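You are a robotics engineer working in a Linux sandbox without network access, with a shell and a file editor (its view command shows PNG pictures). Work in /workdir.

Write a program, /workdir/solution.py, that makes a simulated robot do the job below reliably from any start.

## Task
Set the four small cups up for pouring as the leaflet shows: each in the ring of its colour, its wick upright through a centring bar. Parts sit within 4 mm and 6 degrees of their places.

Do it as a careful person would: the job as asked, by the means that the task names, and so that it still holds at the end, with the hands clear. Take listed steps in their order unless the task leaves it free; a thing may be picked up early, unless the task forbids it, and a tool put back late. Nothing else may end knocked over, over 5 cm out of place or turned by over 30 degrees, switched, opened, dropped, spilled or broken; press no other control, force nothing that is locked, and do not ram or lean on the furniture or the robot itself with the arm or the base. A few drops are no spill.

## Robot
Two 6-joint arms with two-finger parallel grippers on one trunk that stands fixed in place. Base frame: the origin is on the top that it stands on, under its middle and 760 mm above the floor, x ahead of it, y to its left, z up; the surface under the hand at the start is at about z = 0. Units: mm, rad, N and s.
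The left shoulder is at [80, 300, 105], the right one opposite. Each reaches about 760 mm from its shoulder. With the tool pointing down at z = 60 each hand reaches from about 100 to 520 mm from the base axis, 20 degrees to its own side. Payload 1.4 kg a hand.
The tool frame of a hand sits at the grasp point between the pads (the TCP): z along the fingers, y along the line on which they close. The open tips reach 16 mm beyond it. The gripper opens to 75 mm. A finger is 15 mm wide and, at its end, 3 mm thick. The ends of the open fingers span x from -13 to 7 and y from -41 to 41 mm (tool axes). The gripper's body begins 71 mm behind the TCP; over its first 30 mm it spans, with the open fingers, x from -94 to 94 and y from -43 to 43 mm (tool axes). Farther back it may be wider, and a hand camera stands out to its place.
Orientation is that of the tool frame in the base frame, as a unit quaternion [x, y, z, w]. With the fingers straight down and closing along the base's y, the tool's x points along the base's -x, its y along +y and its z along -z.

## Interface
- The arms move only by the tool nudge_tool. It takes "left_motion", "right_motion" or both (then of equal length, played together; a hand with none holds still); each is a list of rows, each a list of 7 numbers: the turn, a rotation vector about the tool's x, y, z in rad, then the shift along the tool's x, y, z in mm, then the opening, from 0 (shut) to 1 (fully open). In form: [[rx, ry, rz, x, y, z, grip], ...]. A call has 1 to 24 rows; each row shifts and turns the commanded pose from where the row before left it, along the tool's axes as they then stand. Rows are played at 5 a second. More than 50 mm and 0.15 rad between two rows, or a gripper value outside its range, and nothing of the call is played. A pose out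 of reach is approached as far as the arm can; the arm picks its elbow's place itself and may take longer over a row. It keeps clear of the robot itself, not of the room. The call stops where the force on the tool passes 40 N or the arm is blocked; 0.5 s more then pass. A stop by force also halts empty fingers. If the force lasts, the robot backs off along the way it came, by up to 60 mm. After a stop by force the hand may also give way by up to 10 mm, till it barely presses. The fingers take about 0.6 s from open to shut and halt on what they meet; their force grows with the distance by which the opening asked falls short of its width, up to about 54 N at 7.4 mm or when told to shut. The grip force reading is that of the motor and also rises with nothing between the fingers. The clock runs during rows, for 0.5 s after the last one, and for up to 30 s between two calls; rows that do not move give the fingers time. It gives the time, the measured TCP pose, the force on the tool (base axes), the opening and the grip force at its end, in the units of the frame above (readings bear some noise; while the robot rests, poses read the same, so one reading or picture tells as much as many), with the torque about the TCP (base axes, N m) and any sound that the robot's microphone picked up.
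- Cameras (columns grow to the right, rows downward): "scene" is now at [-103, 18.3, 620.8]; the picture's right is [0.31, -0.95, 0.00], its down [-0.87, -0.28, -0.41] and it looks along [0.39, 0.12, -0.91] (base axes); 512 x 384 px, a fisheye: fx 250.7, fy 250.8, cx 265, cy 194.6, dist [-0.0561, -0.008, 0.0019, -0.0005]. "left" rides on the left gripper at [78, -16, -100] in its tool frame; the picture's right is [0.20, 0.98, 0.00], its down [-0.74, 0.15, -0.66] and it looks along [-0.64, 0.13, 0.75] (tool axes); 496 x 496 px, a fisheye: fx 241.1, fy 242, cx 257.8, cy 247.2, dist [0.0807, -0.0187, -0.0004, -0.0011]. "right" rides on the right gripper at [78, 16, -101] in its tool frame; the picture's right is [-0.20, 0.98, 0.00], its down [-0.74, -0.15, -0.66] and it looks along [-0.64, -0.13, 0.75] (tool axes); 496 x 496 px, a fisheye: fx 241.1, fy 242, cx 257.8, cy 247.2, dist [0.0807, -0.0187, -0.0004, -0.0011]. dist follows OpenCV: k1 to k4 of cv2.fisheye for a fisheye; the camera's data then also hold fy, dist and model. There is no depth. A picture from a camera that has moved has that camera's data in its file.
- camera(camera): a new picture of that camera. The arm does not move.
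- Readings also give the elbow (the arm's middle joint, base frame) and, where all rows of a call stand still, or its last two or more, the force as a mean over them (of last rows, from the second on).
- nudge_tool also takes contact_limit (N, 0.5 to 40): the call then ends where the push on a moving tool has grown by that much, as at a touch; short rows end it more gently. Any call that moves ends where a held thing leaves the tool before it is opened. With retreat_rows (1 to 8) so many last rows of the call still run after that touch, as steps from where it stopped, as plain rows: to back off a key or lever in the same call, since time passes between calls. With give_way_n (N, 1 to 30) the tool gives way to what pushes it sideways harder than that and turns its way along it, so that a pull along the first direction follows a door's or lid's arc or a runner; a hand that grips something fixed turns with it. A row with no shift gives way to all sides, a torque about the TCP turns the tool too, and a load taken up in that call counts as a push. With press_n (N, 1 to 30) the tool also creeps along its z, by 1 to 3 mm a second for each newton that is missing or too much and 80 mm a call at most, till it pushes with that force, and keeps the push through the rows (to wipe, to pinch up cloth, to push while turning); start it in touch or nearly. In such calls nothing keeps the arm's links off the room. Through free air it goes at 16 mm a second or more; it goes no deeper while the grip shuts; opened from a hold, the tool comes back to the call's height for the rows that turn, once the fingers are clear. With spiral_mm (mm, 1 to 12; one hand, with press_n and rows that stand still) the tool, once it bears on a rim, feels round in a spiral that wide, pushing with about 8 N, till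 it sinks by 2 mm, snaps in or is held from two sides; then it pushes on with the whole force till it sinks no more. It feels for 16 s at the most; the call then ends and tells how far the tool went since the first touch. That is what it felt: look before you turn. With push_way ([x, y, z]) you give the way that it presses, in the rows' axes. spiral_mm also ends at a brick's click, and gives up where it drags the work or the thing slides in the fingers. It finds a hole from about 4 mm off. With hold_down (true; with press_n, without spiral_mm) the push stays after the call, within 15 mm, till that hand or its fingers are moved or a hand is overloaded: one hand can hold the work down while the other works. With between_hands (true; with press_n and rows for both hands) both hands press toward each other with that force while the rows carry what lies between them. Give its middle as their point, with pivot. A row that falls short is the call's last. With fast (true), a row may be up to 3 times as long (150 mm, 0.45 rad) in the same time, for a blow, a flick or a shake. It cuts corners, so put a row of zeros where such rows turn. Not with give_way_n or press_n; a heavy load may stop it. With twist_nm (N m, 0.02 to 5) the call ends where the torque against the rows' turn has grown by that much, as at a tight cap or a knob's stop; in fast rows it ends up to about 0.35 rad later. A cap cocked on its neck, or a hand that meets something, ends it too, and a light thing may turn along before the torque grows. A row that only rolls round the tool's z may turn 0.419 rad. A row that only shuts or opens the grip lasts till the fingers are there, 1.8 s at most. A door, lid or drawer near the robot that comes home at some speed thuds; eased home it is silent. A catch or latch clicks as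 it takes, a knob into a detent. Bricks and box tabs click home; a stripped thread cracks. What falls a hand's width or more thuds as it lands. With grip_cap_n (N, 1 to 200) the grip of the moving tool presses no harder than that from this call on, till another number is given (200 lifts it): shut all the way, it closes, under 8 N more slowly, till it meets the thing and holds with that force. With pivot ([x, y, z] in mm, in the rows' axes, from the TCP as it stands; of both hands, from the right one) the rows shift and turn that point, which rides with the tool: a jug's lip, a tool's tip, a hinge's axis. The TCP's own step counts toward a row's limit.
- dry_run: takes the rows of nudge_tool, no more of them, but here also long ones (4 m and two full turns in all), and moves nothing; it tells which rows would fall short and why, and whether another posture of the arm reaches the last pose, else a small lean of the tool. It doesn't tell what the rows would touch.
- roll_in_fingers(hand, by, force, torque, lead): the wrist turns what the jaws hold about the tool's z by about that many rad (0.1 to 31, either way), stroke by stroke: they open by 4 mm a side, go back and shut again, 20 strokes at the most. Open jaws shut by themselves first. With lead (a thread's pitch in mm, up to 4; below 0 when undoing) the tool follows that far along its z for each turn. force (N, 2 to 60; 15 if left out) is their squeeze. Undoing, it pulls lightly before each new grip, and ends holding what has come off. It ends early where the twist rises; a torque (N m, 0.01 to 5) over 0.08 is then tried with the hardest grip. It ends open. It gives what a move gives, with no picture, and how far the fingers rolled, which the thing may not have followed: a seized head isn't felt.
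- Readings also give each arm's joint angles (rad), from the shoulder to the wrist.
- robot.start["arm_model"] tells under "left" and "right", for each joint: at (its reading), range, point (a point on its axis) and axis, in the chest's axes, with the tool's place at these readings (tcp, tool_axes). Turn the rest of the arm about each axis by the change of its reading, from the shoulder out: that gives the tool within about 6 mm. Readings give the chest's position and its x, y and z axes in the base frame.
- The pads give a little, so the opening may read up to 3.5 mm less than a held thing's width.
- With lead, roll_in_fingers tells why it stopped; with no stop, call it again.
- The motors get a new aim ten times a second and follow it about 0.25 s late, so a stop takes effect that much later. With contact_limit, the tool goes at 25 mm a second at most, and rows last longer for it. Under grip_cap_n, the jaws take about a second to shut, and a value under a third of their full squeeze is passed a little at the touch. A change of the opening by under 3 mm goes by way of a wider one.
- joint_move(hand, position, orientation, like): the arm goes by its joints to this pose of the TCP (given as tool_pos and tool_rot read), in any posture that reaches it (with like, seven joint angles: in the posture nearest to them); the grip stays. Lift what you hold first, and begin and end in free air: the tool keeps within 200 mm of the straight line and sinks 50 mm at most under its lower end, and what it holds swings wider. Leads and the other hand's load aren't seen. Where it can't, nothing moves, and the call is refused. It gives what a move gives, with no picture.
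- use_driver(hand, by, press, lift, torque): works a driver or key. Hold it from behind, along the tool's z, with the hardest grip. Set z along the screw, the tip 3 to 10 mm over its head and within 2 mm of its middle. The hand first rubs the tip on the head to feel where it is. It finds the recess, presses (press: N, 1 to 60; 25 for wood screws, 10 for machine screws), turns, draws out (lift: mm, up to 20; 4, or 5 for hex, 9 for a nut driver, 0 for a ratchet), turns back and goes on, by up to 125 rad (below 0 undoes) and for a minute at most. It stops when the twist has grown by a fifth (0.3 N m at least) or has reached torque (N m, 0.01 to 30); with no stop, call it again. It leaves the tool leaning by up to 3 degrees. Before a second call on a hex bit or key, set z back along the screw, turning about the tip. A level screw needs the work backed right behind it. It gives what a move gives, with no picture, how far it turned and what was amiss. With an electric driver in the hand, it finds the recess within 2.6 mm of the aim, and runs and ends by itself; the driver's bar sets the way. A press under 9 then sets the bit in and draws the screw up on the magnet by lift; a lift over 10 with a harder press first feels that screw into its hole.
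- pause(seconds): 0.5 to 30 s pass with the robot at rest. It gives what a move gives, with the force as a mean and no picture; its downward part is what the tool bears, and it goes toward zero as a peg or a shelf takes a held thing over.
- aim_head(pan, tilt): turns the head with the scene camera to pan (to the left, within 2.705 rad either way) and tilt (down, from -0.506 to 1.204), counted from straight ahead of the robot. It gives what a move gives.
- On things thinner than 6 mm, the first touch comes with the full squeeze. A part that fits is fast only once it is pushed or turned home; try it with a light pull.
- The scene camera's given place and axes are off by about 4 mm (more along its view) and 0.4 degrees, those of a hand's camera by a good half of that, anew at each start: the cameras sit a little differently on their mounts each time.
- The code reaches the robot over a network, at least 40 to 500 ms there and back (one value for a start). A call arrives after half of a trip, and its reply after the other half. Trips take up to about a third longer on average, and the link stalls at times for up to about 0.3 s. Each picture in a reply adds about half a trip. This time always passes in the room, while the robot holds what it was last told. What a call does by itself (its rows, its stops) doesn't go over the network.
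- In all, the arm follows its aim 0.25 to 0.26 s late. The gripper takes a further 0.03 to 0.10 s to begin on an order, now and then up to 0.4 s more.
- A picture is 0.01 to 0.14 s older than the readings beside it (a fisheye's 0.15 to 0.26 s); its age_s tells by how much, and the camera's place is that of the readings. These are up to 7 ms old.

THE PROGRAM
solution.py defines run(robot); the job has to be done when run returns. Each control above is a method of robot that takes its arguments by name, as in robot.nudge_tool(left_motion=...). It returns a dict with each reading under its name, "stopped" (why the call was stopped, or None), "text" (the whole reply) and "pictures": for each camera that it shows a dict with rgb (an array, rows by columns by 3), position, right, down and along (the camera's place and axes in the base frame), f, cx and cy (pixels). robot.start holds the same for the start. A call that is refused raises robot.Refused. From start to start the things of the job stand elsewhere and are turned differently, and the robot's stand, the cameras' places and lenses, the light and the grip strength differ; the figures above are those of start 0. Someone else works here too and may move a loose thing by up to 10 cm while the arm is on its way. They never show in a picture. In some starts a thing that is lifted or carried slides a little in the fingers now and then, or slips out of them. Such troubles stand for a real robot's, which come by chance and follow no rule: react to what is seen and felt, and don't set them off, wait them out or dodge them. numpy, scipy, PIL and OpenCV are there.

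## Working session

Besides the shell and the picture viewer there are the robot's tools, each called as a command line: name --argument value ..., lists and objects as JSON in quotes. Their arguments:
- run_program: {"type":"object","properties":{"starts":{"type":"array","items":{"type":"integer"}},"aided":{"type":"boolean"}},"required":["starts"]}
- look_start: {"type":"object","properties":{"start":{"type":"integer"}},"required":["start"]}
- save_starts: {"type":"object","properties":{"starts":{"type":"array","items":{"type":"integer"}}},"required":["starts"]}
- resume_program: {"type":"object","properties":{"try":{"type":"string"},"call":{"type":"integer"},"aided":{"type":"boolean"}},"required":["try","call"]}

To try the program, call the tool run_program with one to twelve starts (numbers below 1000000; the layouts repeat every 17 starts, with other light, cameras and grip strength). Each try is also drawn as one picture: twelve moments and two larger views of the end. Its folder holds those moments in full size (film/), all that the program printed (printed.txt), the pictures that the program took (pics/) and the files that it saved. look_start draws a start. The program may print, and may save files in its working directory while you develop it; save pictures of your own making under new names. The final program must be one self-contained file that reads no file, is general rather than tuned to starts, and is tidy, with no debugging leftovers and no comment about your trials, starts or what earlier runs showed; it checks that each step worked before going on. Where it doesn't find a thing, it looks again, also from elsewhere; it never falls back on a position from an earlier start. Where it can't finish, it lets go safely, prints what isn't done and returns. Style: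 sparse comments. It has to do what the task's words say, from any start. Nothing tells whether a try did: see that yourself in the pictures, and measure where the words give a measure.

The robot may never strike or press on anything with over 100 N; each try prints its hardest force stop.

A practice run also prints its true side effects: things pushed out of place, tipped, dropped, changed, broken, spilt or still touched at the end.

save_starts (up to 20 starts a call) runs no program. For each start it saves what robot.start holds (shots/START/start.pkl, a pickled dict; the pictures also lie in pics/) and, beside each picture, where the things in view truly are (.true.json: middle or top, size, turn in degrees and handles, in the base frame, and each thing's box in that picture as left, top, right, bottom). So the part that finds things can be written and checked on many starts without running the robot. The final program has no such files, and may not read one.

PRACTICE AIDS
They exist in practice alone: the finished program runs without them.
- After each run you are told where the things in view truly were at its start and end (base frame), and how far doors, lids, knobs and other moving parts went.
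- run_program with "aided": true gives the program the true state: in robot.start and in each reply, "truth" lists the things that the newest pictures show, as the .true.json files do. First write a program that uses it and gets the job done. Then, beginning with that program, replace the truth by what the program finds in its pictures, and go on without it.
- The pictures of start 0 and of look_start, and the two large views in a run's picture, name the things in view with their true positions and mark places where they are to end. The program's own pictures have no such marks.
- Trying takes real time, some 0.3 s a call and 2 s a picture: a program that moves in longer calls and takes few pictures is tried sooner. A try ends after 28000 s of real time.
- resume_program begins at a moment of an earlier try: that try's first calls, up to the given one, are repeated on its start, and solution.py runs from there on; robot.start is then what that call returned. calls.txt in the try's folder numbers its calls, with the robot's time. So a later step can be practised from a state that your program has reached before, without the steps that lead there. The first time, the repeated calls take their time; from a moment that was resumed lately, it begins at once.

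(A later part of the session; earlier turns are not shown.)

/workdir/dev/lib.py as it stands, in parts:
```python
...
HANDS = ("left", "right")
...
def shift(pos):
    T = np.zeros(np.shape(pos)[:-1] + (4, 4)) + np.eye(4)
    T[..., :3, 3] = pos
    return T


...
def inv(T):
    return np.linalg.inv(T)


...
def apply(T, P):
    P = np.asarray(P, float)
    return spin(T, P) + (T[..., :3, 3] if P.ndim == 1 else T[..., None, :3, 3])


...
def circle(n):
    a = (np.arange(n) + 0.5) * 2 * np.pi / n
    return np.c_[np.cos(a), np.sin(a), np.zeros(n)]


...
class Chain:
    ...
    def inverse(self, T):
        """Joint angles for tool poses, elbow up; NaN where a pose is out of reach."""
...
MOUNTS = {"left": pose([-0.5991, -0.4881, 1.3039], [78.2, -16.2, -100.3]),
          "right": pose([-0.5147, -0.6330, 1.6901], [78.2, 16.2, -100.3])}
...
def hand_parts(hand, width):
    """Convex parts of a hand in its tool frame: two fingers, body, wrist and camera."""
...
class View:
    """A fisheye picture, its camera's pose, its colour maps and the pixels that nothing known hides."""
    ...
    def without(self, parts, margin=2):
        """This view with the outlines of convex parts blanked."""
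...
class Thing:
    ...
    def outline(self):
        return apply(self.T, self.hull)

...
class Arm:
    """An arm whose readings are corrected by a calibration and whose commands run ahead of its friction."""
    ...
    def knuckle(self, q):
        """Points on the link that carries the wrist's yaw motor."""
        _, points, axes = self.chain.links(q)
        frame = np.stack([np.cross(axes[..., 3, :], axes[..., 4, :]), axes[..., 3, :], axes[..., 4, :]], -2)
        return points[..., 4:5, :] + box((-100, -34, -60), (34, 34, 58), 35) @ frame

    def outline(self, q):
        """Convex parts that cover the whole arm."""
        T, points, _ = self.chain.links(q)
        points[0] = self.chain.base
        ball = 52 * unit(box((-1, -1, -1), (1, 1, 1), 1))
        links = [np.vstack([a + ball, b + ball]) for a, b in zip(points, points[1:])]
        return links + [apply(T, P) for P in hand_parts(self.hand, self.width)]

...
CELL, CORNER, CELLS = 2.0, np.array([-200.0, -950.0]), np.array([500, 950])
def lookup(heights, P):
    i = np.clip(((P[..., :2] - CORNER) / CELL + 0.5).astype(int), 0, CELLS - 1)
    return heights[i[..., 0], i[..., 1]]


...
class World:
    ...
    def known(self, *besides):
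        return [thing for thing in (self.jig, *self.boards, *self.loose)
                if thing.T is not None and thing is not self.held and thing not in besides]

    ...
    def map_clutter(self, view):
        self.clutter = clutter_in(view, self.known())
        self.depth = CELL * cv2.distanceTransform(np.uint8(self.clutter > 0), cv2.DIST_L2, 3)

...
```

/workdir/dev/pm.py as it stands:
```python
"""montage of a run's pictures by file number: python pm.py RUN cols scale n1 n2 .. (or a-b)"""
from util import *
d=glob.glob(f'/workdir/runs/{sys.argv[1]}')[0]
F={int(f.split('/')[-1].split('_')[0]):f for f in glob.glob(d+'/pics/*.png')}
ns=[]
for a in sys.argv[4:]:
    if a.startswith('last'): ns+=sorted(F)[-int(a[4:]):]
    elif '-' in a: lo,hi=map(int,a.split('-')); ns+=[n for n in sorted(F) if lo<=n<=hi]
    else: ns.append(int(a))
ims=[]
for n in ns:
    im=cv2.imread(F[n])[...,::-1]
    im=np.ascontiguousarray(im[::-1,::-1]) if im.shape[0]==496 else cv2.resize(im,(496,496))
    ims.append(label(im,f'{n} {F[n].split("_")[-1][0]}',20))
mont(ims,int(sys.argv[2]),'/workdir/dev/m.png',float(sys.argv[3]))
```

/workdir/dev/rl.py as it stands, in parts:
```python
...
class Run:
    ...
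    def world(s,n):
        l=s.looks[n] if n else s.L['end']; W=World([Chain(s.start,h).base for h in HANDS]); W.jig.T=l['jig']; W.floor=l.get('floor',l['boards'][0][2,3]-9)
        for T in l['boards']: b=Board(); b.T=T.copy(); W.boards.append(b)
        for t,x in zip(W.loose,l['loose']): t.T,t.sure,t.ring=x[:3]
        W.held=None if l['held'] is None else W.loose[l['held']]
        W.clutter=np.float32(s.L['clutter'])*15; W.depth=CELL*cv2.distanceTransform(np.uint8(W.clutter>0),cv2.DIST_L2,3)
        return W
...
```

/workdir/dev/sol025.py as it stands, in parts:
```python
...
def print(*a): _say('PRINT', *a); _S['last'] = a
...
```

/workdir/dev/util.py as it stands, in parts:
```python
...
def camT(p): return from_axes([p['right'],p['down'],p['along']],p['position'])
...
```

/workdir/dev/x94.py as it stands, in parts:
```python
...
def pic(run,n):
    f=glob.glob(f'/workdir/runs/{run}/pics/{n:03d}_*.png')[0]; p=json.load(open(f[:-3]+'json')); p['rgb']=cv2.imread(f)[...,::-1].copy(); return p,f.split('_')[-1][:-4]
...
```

View /workdir/runs/030_start361/film.png

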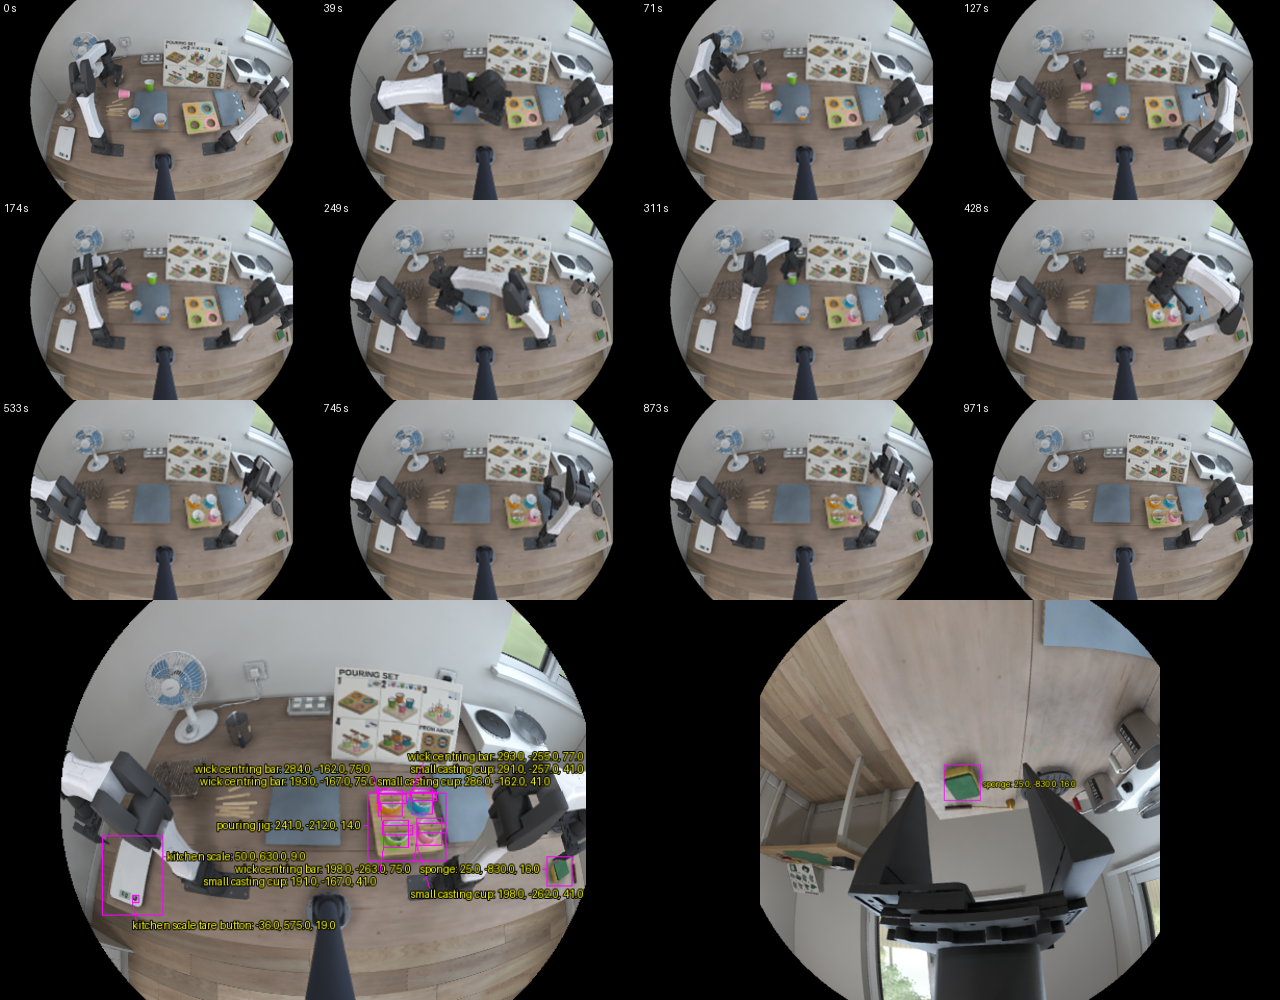

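```bash
cd /workdir/dev; cp ../solution.py solution_030.py; rm -rf src_030; cp -r ../src src_030; rm -f m.png; python pm.py 030_start361 7 0.5 60-215
```

```text
(no output)
```

View /workdir/dev/m.png

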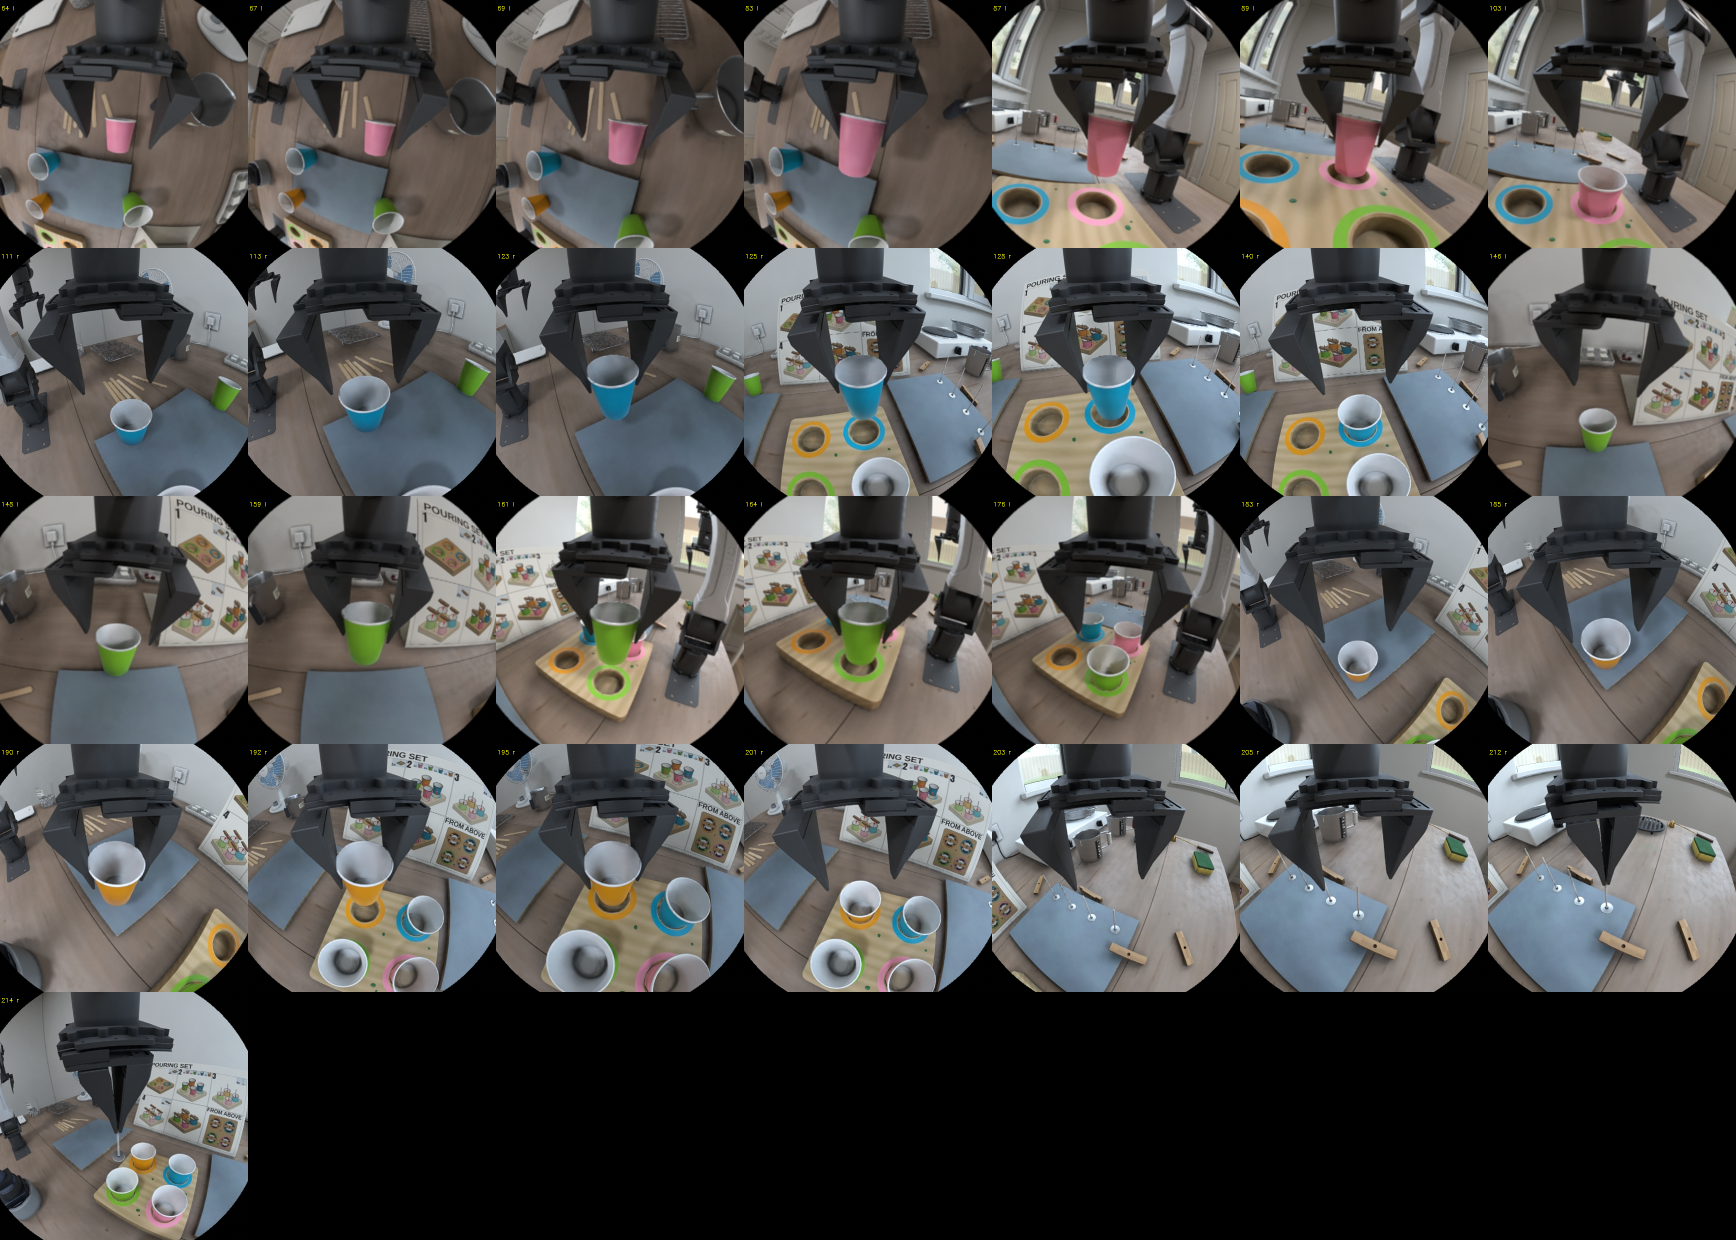

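```bash
cd /workdir/dev; cat > x99.py <<'EOF'
from rl import *
from x94 import pic
import json
def clutter_of(run,ref):
    """the clutter map of an unlogged run, with the things' places from a logged run of its layout"""
    r=Run(ref); n=[m for m in sorted(r.looks) if r.looks[m]['hand']!='scene'][15]; W=r.world(n)
    f=sorted(glob.glob(f'/workdir/runs/{run}/pics/*_scene.png'))[1]; p,_=pic(run,int(f.split('/')[-1][:3]))
    R=type('R',(),dict(start=r.start)); arms=[Arm(R,h) for h in HANDS]; arms[0].other,arms[1].other=arms[1],arms[0]
    v=View(p,camT(p)).without([P for a in arms for P in a.outline(a.home)]); W.map_clutter(v); return W,arms,v,r
if __name__=='__main__':
    W,arms,v,r=clutter_of('030_start361','026_start310')
    im=np.dstack([np.uint8(np.clip(W.clutter*1.5,0,255))]*3)
    def px(P): return (P[...,:2]-CORNER)/CELL
    im=cv2.resize(im,None,fx=4,fy=4,interpolation=cv2.INTER_NEAREST)
    for t in W.known():
        cv2.polylines(im,[cv2.convexHull(np.int32(px(t.outline)[:,::-1]*4))],True,(0,255,0),1)
    for run,n,col in (('030_start361',83,(255,0,0)),):
        p,h=pic(run,n); T=camT(p)@inv(MOUNTS[h]); T=shift([0,0,26-T[2,3]])@T; print(T)
        parts=hand_parts(h,75); P=apply(T,np.vstack(parts)); q=arms[0].chain.inverse(T); P=np.vstack([P,arms[0].knuckle(q)])
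        bad=lookup(W.clutter,P)>P[:,2]; print(len(P),bad.sum(),P[bad].round())
        for a,b in zip(P,bad):
            if a[2]<130: cv2.circle(im,tuple(np.int32(px(a)[::-1]*4)),2,(255,255,0) if b else col,-1)
    cv2.circle(im,tuple(np.int32(px(np.array([527,306]))[::-1]*4)),80,(0,200,255),1)
    a=np.ascontiguousarray(im[900:1800,1900:2900][::-1,::-1])
    b=cv2.resize(np.uint8(v.rgb)[60:210,90:240],(900,900),interpolation=cv2.INTER_CUBIC)
    cv2.imwrite('m.png',np.hstack([a,b])[...,::-1])
EOF
rm -f m.png; timeout 200 python x99.py
```

```text
[[  0.17  -0.98  -0.13 421.51]
 [ -0.76  -0.05  -0.65 249.99]
 [  0.62   0.21  -0.75  26.  ]
 [  0.     0.     0.     1.  ]]
948 0 []
```

View /workdir/dev/m.png

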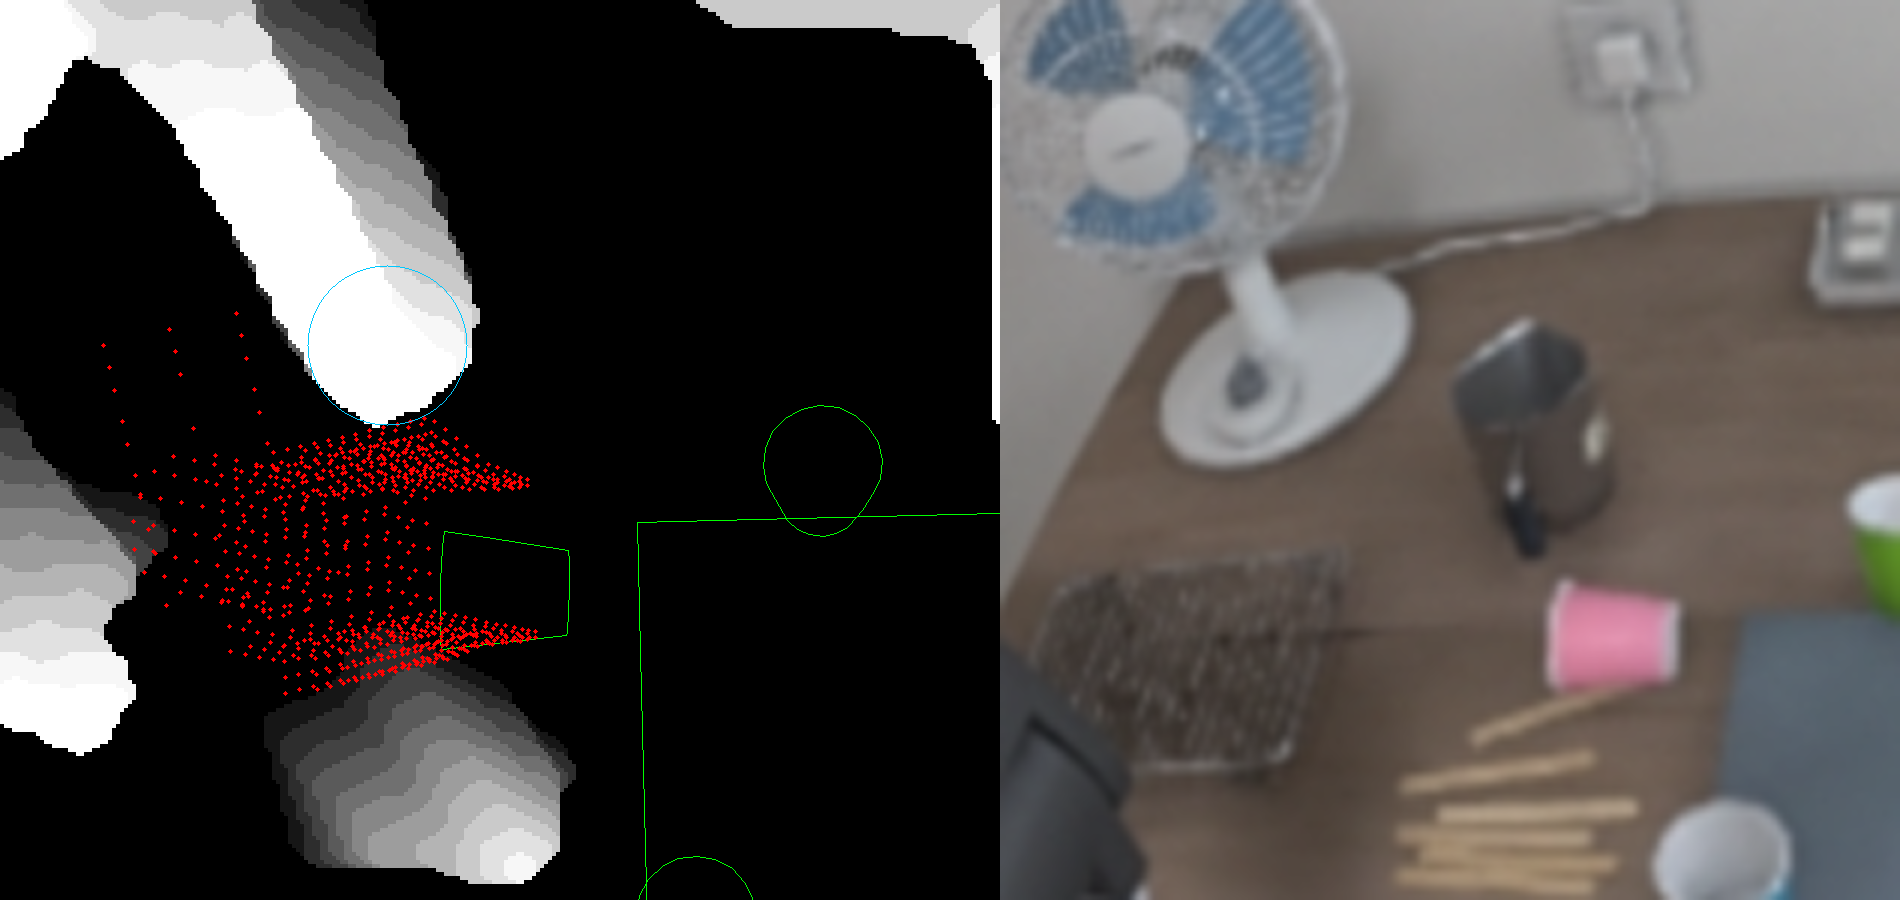

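```bash
cd /workdir; ls; cmp solution.py dev/solution_030.py && echo same; wc -l src/*.py; cat src/e_room.py
```

```text
build.sh
dev
pics
runs
shots
solution.py
src
start0
same
   180 src/a_geom.py
   244 src/b_view.py
   305 src/c_things.py
   255 src/d_arm.py
    82 src/e_room.py
   237 src/f_world.py
   115 src/g_plan.py
   519 src/h_job.py
  1937 total
# ---------------------------------------------------------------- height maps

CELL, CORNER, CELLS = 2.0, np.array([-200.0, -950.0]), np.array([500, 950])


def lookup(heights, P):
    i = np.clip(((P[..., :2] - CORNER) / CELL + 0.5).astype(int), 0, CELLS - 1)
    return heights[i[..., 0], i[..., 1]]


def raster(parts, floor):
    """A height map of convex parts, each painted over the earlier ones at the height of its top."""
    heights = np.full(CELLS, floor, np.float32)
    for P in parts:
        outline = cv2.convexHull(np.int32(np.round((P[:, 1::-1] - CORNER[::-1]) / CELL * 16)))
        cv2.fillConvexPoly(heights, outline, float(P[:, 2].max()), shift=4)
    return heights


def disc(radius):
    return cv2.getStructuringElement(cv2.MORPH_ELLIPSE, (2 * radius + 1,) * 2)


def clutter_in(view, known):
    """How high unknown things may rise. The table is what no sharp edge in the view cuts off from a known thing."""
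    view = view.without([thing.outline for thing in known], 4)
    smooth = np.log(cv2.medianBlur(cv2.morphologyEx(view.rgb, cv2.MORPH_CLOSE, disc(1)), 5) + 15)
    slope = np.hypot(*(np.linalg.norm(cv2.Sobel(smooth, -1, k, 1 - k), axis=-1) for k in (0, 1))) / 8
    edges = cv2.dilate(np.uint8((slope > 0.06) & (view.open > 0)), disc(5))
    regions = cv2.connectedComponents(1 - edges, connectivity=4)[1]
    uv = view.project(np.array([thing.centre for thing in known]))
    u, v = np.int32(np.clip(uv, 0, np.array(edges.shape[::-1]) - 1)).T
    odd = 1 - cv2.dilate(np.uint8(np.isin(regions, regions[v, u]) & (regions > 0)), disc(6))
    odd = np.float32(cv2.morphologyEx(odd, cv2.MORPH_OPEN, disc(2)))
    P = grid(*[CORNER[k] + CELL * np.arange(0, CELLS[k], 2) for k in (0, 1)], [0])
    inside = [view.probe(odd, P + z * Z)[0] > 0.5 for z in range(0, 300, 15)]
    heights = 15 * np.cumprod(inside, 0).sum(0).reshape(CELLS // 2)
    return cv2.dilate(np.float32(heights).repeat(2, 0).repeat(2, 1), disc(3))


def way_up(T):
    """The direction nearest to straight up in which the fingers slide off what is between them."""
    return unit(Z - T[..., 2, 1, None] * T[..., :3, 1])


class Room:
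    """What a hand has to keep clear of."""

    def __init__(self, parts, floor, clutter):
        heights = raster(sorted(parts, key=lambda P: P[:, 2].max()), floor)
        self.low = floor + BOARD_TOP + 3
        self.near, self.wide, self.far = (cv2.dilate(heights, disc(radius)) for radius in (1, 3, 8))
        self.clutter = clutter

    def intrusion(self, P):
        return (lookup(self.clutter, P) > np.maximum(P[..., 2], 0)).mean(-1)

    def rate(self, arm, tools, opening, hover, slant):
        """Costs of tool poses: infinite out of reach, in collision or with the jaws slanted by more than slant."""
        flat = tools.reshape(-1, 4, 4)
        costs = np.full(len(flat), np.inf)
        fit = np.flatnonzero((flat[:, 2, 2] < -0.25) & (np.abs(flat[:, 2, 1]) < np.sin(np.radians(slant))))
        if len(fit):
            q, margin = arm.solve(flat[fit])
            margin = np.minimum(margin, arm.solve(shift(hover * way_up(flat[fit])) @ flat[fit])[1])
            fit, q, margin = fit[margin > 0], q[margin > 0], margin[margin > 0]
        parts = hand_parts(arm.hand, opening)
        fingers, hand = np.vstack(parts[:2]), np.vstack(parts[2:])
        for first in range(0, len(fit), 1000):
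            some = slice(first, first + 1000)
            T = flat[fit[some]]
            P, Q = apply(T, fingers), np.hstack([apply(T, hand), arm.knuckle(q[some])])
            gap = np.minimum((P[..., 2] - lookup(self.near, P)).min(1), (Q[..., 2] - lookup(self.wide, Q)).min(1) - 7)
            P = np.hstack([P, Q])
            beside = lookup(self.far, P)
            reach = np.linalg.norm((T[:, :3, 3] - arm.chain.base)[:, :2], axis=1)
            cost = (np.minimum(40 * (ramp(beside - P[..., 2], -12, 0) * (beside > self.low)).mean(1), 2.5)
                    + 30 * self.intrusion(P) + 2 * ramp(-gap, -1, 2)
                    + 1.5 * (ramp(-margin[some], -0.12, 0) + ramp(reach, 500, 600))
                    + (angle(T[:, :3, 2], -Z) / 42) ** 3 + 3 * np.abs(T[:, 2, 1]) + 0.25 * np.abs(q[some, 5]))
            costs[fit[some]] = np.where(gap > -2.5, cost, np.inf)
        return costs.reshape(tools.shape[:-2])
```

```bash
cd /workdir; cat src/f_world.py src/g_plan.py
```

```text
# ---------------------------------------------------------------- what is where

AHEAD = np.array([250.0, 0, 0])


class World:
    """The things of the job, where they were last seen, and the search for them in pictures."""

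    def __init__(self, bases):
        self.rng = np.random.default_rng(0)
        self.bases = np.array(bases)
        self.jig, self.boards = Jig(), []
        self.cups, self.wicks, self.bars = [Cup(c) for c in RINGS], [Wick() for _ in RINGS], [Bar() for _ in RINGS]
        self.stages = self.cups, self.wicks, self.bars
        self.loose = self.cups + self.wicks + self.bars
        self.clutter = self.depth = np.zeros(CELLS, np.float32)
        self.held, self.shunned, self.mirages = None, [], []
        # The table's height as the hand last saw it; the arms' remaining errors make it vary from place to place.
        self.floor = 0.0

    def known(self, *besides):
        return [thing for thing in (self.jig, *self.boards, *self.loose)
                if thing.T is not None and thing is not self.held and thing not in besides]

    def seated(self, ring):
        return [thing for thing in self.loose if thing.ring == ring]

    def place(self, thing, ring):
        return self.jig.T @ shift(self.jig.rings[ring] + thing.place)

    def off_place(self, thing, ring):
        return np.linalg.norm(thing.centre - apply(self.place(thing, ring), thing.middle))

    def on_jig(self, thing):
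        return (np.abs(apply(inv(self.jig.T), thing.centre)[:2]) < JIG_HALF).all()

    def in_cup(self, thing):
        return thing in self.wicks and any(self.off_place(thing, cup.ring) < CUP_MOUTH for cup in self.cups if cup.ring)

    def move_jig(self, T):
        for thing in self.known(self.jig, *self.boards):
            if self.on_jig(thing):
                thing.T = T @ inv(self.jig.T) @ thing.T
        self.jig.T = T

    def map_clutter(self, view):
        self.clutter = clutter_in(view, self.known())
        self.depth = CELL * cv2.distanceTransform(np.uint8(self.clutter > 0), cv2.DIST_L2, 3)

    def settler(self, thing):
        """A function that lowers or lifts poses of a thing until it touches what is below."""
        parts = []
        if thing in self.loose:
            parts = [apply(slab.T, slab.hull * [0.97, 0.97, 1]) for slab in (*self.boards, self.jig)]
            pocket = circle(16) * (POCKET_R + 2) - POCKET * Z
            parts += [apply(self.jig.T, at + pocket) for at in self.jig.rings.values()]
            for cup in self.cups:
                if cup.ring and cup is not thing:
                    parts += [cup.outline, apply(cup.T, circle(16) * (CUP_MOUTH - 4) + CUP_FLOOR * Z)]
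        ground = raster(parts, self.floor)

        def settle(T):
            P = apply(T, thing.hull)
            return shift((lookup(ground, P) - P[..., 2]).max(-1)[..., None] * Z) @ T
        return settle

    def toward(self, thing, view):
        """A view without what stands between the camera and a thing."""
        far = np.linalg.norm(thing.centre - view.eye) if thing in self.loose else np.inf
        others = [other for other in self.known(thing)
                  if other.sure and other.outline[:, 2].max() > thing.outline[:, 2].min() + 3]
        around = [other for other in others if np.linalg.norm((other.centre - thing.centre)[:2]) < 20 and far < np.inf]
        view = view.without([other.outline for other in others
                             if other not in around and np.linalg.norm(other.centre - view.eye) < far])
        view.holes = [(apply(self.jig.T, at), POCKET_R + 1) for at in self.jig.rings.values()] * (thing in self.cups)
        if thing in self.wicks:
            view = view.without([apply(other.T, P) for other in around if other in self.cups for P in Cup.bead], 1)
            view.holes = [(apply(other.T, CUP_H * Z), CUP_MOUTH - 1) for other in around if other in self.cups]
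            view.holes += [(apply(other.T, BAR_H * Z), 5) for other in around if other in self.bars]
        if thing in self.cups:
            view = view.without([other.outline for other in around if other in self.bars])
        return view

    def refine(self, thing, views, T):
        """The edge fit of a resting thing; where that is middling, also of the poses that look much the same."""
        fit = self.fit_resting(thing, views, T)
        others = [self.fit_resting(thing, views, fit.T @ R) for R in thing.lookalikes if 0.3 < fit.support < 0.66]
        return max([fit, *others], key=lambda each: each.support + 0.06 * (each is fit))

    def fit_resting(self, thing, views, T):
        """An edge fit, tried again level if it is nearly so."""
        fit = fit_one(thing, views, T, np.array([8, 8, 2.5, 4, 4, 6]))
        ups = thing.rests[:, 2, :3] if isinstance(thing, Bar) else thing.rests[:1, 2, :3]
        up = ups[np.argmin(angle(ups, fit.T[2, :3]))]
        tilt = angle(up, fit.T[2, :3])
        if tilt > (24 if isinstance(thing, Bar) else 14):
            return fit
        level = about(apply(fit.T, thing.middle), align(spin(fit.T, up), Z)) @ fit.T
        drop, ray = (self.settler(thing)(level) - level)[2, 3], level[:3, 3] - views[-1].eye
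        settled = shift(ray * drop / ray[2]) @ level
        if isinstance(thing, Wick) and abs(drop) < 16:
            return fit_one(thing, views, settled, np.array([6, 6, 0.3, 1.2, 1.2, 5]), reaches=(4, 3, 2, 2))
        for T in [settled] * bool(abs(drop) < 5) + [level]:
            other = fit_one(thing, views, T, np.array([6, 6, 1.5, 0.5, 0.5, 5]), reaches=(4, 3, 2, 2))
            if other.support > fit.support - (0.08 if tilt < 4.5 else 0.05):
                return other
        return other if tilt < 4.5 else fit

    def plausible(self, P):
        """Whether loose things can be at these points: within reach, and neither on the robot nor deep in clutter."""
        reach = np.linalg.norm(P[..., None, :] - self.bases, axis=-1).min(-1)
        return (reach < 580) & (reach > 55) & (np.linalg.norm(P[..., :2], axis=-1) > 55) & (lookup(self.depth, P) < 60)

    def chances(self, thing, P):
        """How likely a thing is at points: near where it was last seen, or on the board for its kind."""
        board = self.boards[0 if thing in self.cups else -1].centre if self.boards else AHEAD
        last = board if thing.T is None else thing.centre
        return sum(share * np.exp(-np.linalg.norm(P - at, axis=-1) / 100) for share, at in ((1, last), (0.2, board)))

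    def candidates(self, thing, view, near, radius):
        """Distinct poses at which a thing may lie, with their scores, best first."""
        settle = self.settler(thing)
        T = propose(thing, view, near, radius, self.rng, settle, 12000)
        if thing in self.loose:
            T = T[self.plausible(apply(T, thing.middle))]
        if not len(T):
            return []
        T, scores = climb(thing, [view], T, thing.spread, self.rng, settle)
        centres, found = apply(T, thing.middle), []
        for i in range(len(T)):
            if all(np.linalg.norm(centres[i] - centres[j]) > 12 or T[i, :3, 2] @ T[j, :3, 2] < 0.9 for j in found):
                found.append(i)
        return [(T[i], scores[i]) for i in found]

    def search(self, thing, view, near, radius, leeway=0.0):
        """Looks for a loose thing round a point, leaving out those that are accounted for."""
        others = [other for other in self.known(thing) if other.sure or other is self.jig and not thing.tries]
        view = view.without([other.outline for other in others
                             if type(other) is type(thing) or not (other.ring or other in self.wicks)])
        view.holes = [(apply(cup.T, CUP_H * Z), CUP_MOUTH - 3) for cup in self.cups if cup.ring and thing in self.wicks]
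        guesses = self.candidates(thing, view, near, radius)
        if thing.T is not None:
            guesses.append((thing.T, thing.score(view, thing.T[None])[0]))
        guesses = [(T, score) for T, score in guesses if score > thing.least_score * (1 - 2 * leeway)]

        def doubt(T):
            centre = apply(T, thing.middle)
            letdowns = [at for seed, at in self.mirages if seed == thing.seed and np.linalg.norm(centre - at) < 45]
            return thing.doubt(view, T) + 0.1 * min(len(letdowns), 2)

        best, thing.sure = -leeway, False
        for T, score in sorted(guesses, key=lambda guess: doubt(guess[0]) - guess[1])[:6]:
            fit = self.refine(thing, [view], T)
            merit = fit.support + 0.6 * score - doubt(fit.T) - thing.least_merit
            if (merit > best and fit.support > thing.least_support + 0.04 and fit.seen > 0.5
                    and self.plausible(apply(fit.T, thing.middle))):
                best, thing.T, thing.sure, thing.vague = merit, fit.T, True, merit < 0.1
        return thing.sure

    def nudged(self, thing, views, T):
        """The best coarse pose of a thing that lies as at T, up to a finger's width away."""
        x = self.rng.normal(size=(1500, 6)) * [7, 7, 2, 0.5, 0.5, 3]
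        x[::3, 3:5] *= 30 if self.on_jig(thing) else 1
        tries = about(T[:3, 3], pose(np.radians(x[:, 3:]), x[:, :3])) @ T
        return climb(thing, views, tries, np.array([2, 2, 0.5, 1, 1, 2]), self.rng, keep=10, rounds=5)[0][0]

    def track(self, thing, *views, leeway=0.0, guesses=()):
        """Updates a thing that lies about where it was, or is guessed to be; says whether it does."""
        views, guesses = [self.toward(thing, view) for view in views], [*guesses, thing.T]
        fits = [self.refine(thing, views, T) for T in (*guesses, self.nudged(thing, views, guesses[0]))]
        fit = max(fits, key=lambda fit: fit.support + 0.04 * (fit is fits[0]))
        good = fit.support > thing.least_support - leeway and fit.seen > 0.45
        if good:
            thing.T = fit.T
        return good

    def level(self, view, point):
        """Takes the table's height at a point from the nearest board."""
        for board in sorted(self.boards, key=lambda board: np.linalg.norm(board.centre - point))[:1]:
            fit = fit_one(board, [self.toward(board, view)], board.T, np.array([8, 8, 3, 1, 1, 2]),
                          reaches=(16, 12, 8, 6, 4, 3, 2, 2))
            if fit.support > 0.45 and fit.seen > 0.2:
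                height = apply(fit.T, np.clip(apply(inv(fit.T), point), -200, 200) * [1, 1, 0])[2]
                self.floor = np.clip(height - BOARD_TOP, -12, 12)
                board.T = shift(fit.T[:3, 3]) @ turn(Z, heading(fit.T[:3, 0]))
        for board in self.boards:
            board.T[2, 3] = self.floor + BOARD_TOP

    def track_jig(self, view):
        """Fits the jig with the cups that sit in it, and searches for it if it has been moved."""
        def attempt(T):
            sights = [(self.jig, np.eye(4), self.toward(self.jig, view))]
            sights += [(cup, inv(self.jig.T) @ self.place(cup, cup.ring), self.toward(cup, view))
                       for cup in self.cups if cup.ring]
            fit = fit_edges(sights, T, np.array([3, 3, 1.5, 0.4, 0.4, 1]))
            return fit.T if fit.support > 0.4 and fit.seen > 0.1 else None

        before = self.jig.T
        T = attempt(before)
        if T is None:
            for guess, _ in self.candidates(self.jig, view, before[:3, 3], 160)[:2]:
                self.move_jig(guess)
                T = attempt(guess) if T is None else T
        self.move_jig(before if T is None else T)
        return T is not None

    def shows(self, view, thing):
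        upper = thing.outline[thing.outline[:, 2] >= thing.centre[2]]
        near = np.linalg.norm(thing.centre - view.eye) < 350
        return near and self.toward(thing, view).probe("pale", upper)[1].mean() > 0.5

    def judge(self, thing, ring, views):
        """Whether views show a thing in its place in a ring, and a bar with the wick through it."""
        views = [view for view in views if self.shows(view, thing)][-thing.sides - 1:]
        if len(views) < thing.sides:
            return False
        guesses = [self.place(thing, ring)] if self.off_place(thing, ring) > 3 else []
        thing.sure = self.track(thing, *views, leeway=0.07, guesses=guesses)
        miss = inv(self.place(thing, ring)) @ thing.T
        turned = thing in self.bars and abs(miss[1, 0]) > np.sin(np.radians(4.5))
        near = self.off_place(thing, ring) < (5 if thing in self.cups else 3.2)
        placed = thing.sure and near and angle(miss[:3, 2], Z) < 4.5
        thing.ring = ring if placed and not turned else None
        if not thing.ring or thing not in self.bars:
            return bool(thing.ring)
        wick = min(self.wicks, key=lambda wick: self.off_place(wick, ring))
        T = shift((thing.centre - wick.centre) * [1, 1, 0]) @ wick.T
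        stub = fit_one(Stub(), [self.toward(wick, view) for view in views], T, np.ones(6), reaches=(3, 2, 2))
        wick.ring = ring if stub.support > 0.35 else None
        return bool(wick.ring)

    def refresh(self, view, *besides):
        """Updates the things off the jig that a view shows from close by."""
        for thing in self.known(*besides):
            if (thing.sure and not self.on_jig(thing) and np.linalg.norm(thing.centre - view.eye) < 350
                    and view.probe("pale", thing.outline)[1].mean() > 0.3):
                self.track(thing, view)
# ---------------------------------------------------------------- planning

Plan = namedtuple("Plan", "cost arm tool outcome final")
STAY_PRICE = 3.0


def apart(A, B):
    """How far two poses differ, in mm at the hand's size."""
    return np.linalg.norm((A - B)[..., :3, :] * [60, 60, 60, 1], axis=(-1, -2))


class Planner:
    """Chooses arms and grasps that take a thing to its place, if need be by way of stays on the boards."""

    def __init__(self, world, arms, thing, ring):
        self.world, self.arms, self.thing, self.ring = world, arms, thing, ring
        self.stays = self.floor = None

    def room(self, arm, ring=None):
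        besides = self.thing, *[other for other in self.world.seated(ring) if ring and isinstance(self.thing, Bar)]
        return room_for(arm, self.world, besides)

    def rate(self, arm, poses, grasps, releasing, ring=None, lax=False):
        """Tool poses and their costs by pose, turn and grasp. Lax allows for a grip that is not quite as planned."""
        tools = (poses[:, None] @ self.thing.turns)[:, :, None] @ grasps
        hover = 16 if lax else min(self.thing.hover, 45) if ring else 30
        opening, slant = (self.thing.parting, 60 + 4 * lax) if releasing else (self.thing.opening, 21)
        return tools, self.room(arm, ring).rate(arm, shift(4 * lax * Z) @ tools, opening, hover, slant)

    def finishing(self, arm, grasps):
        if self.ring is None:
            return np.full(len(grasps), np.inf)
        return self.rate(arm, self.world.place(self.thing, self.ring)[None], grasps, True, self.ring)[1].min((0, 1))

    def work_out_stays(self):
        """Poses to let go at, the resting poses they lead to, the cost from there on, and that of getting there."""
        thing, settle = self.thing, self.world.settler(self.thing)
        room, self.floor = self.room(self.arms[0]), self.world.floor
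        spots = np.vstack([apply(board.T, grid([-52, 0, 52], [-81, -27, 27, 81], [0])) for board in self.world.boards])
        own = [thing.centre for board in self.world.boards
               if (abs(apply(inv(board.T), thing.centre)[:2]) < BOARD_HALF - 40).all()]
        berth = grid(*[np.linspace(-thing.berth, thing.berth, 7)] * 2, [0])
        spots = [spot for spot in (*spots, *own) if (lookup(room.far, spot + berth) < room.low).all()]
        if not spots:
            raise Setback("no room on the boards")
        poses = shift(spots)[:, None, None] @ np.array(thing.stays) @ shift(-thing.middle)
        releases, outcomes = np.swapaxes(settle(poses.reshape(-1, 2, 4, 4)), 0, 1)
        releases[:, 2, 3] += 5 * (angle(releases[:, :3, 2], outcomes[:, :3, 2]) > 1)
        leave, take = (np.array([self.rate(arm, T, thing.grasps, releasing)[1].min(1) for arm in self.arms])
                       for T, releasing in ((releases, True), (outcomes, False)))
        onward = np.array([self.finishing(arm, thing.grasps) for arm in self.arms])
        for _ in range(3):
            values = STAY_PRICE + (take + thing.prices + (onward[:, None] if self.ring else 0)).min((0, 2))
            onward = np.minimum(onward, (leave + values[:, None]).min(1))
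        self.stays = releases, outcomes, values, onward

    def pick(self, like=None):
        """The best grasp of the thing as it lies, with a liking for an earlier plan's and none for failed ones."""
        thing, plans = self.thing, []
        T = thing.squared(thing.T)
        grounding = shift(np.clip((self.world.settler(thing)(T) - T)[2, 3], -10, 10) * Z)
        for (k, arm), (skew, price) in product(enumerate(self.arms), thing.skews):
            tools, costs = self.rate(arm, (grounding @ T)[None], thing.grasps @ skew, False)
            tools = inv(grounding) @ tools
            onward = self.stays[3][k] if self.stays else self.finishing(arm, thing.grasps)
            costs = costs + thing.prices + price + onward
            for tried in thing.tries:
                costs += 2 * ramp(-apart(tools, tried), -40, -10)
            if like:
                unlike = np.linalg.norm(tools[..., :3, :3] - like.tool[:3, :3], axis=(-1, -2))
                costs += (arm is not like.arm) + np.minimum(unlike * 2, 1)
            best = np.unravel_index(np.argmin(costs), costs.shape)
            plans.append(Plan(costs[best], arm, tools[best], tools[best] @ inv(thing.grasps[best[2]]), False))
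        plan = min(plans, key=lambda plan: plan.cost)
        if plan.cost > STAY_PRICE + 2 and not self.stays:
            self.work_out_stays()
            return self.pick(like)
        return plan

    def put(self, arm, seat, like=None):
        """The best tool pose to let go at, for a thing that sits in the fingers at seat."""
        options = [(self.world.place(self.thing, self.ring)[None],) * 2 + (np.zeros(1), self.ring)] if self.ring else []
        if self.stays:
            releases, outcomes = shift((self.world.floor - self.floor) * Z) @ np.array(self.stays[:2])
            far, *snags = (np.linalg.norm(outcomes[:, :2, 3] - at[:2], axis=1)
                           for at in (arm.tool[:3, 3], *self.world.shunned))
            values = self.stays[2] + far / 400 + 5 * (np.array([far + 70, *snags]) < 70).any(0)
            options.append((releases, outcomes, values, None))
            # What has turned in the fingers may have to be let go of on an edge.
            for tip in (-25, 22, 44):
                tipped = self.world.settler(self.thing)(releases @ about(self.thing.middle, turn(Y, tip)))
                options.append((shift(5 * Z) @ tipped, outcomes, values + 4 + abs(tip) / 10, None))
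        plan = Plan(np.inf, arm, None, None, False)
        for releases, outcomes, values, ring in options:
            tools, costs = self.rate(arm, releases, inv(seat)[None], True, ring, lax=True)
            costs = costs + values[:, None, None]
            if like:
                unlike = np.linalg.norm((tools - like.tool)[..., :3, :] * [2, 2, 2, 0.02], axis=(-1, -2))
                costs += np.minimum(unlike, 1.5)
            best = np.unravel_index(np.argmin(costs), costs.shape)
            if costs[best] < plan.cost:
                plan = Plan(costs[best], arm, tools[best], outcomes[best[0]], bool(ring))
        if plan.cost > STAY_PRICE + 2 and not self.stays:
            self.work_out_stays()
            return self.put(arm, seat, like)
        return plan


def room_for(arm, world, besides=()):
    """The room as one arm finds it: the things, the mast, both arms' bases and the other arm."""
    parts = [thing.outline for thing in world.known(*besides)] + arm.other.outline(arm.other.home)
    parts += [circle(16) * 28 + 110 * Z, circle(16) * 50 + 14 * Z]
    for base in world.bases:
        parts += [base + circle(16) * 38 + [8, 0, 140], base + box((-38, -102, 0), (38, 102, 8), 300)]
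    return Room(parts, world.floor, world.clutter)
```

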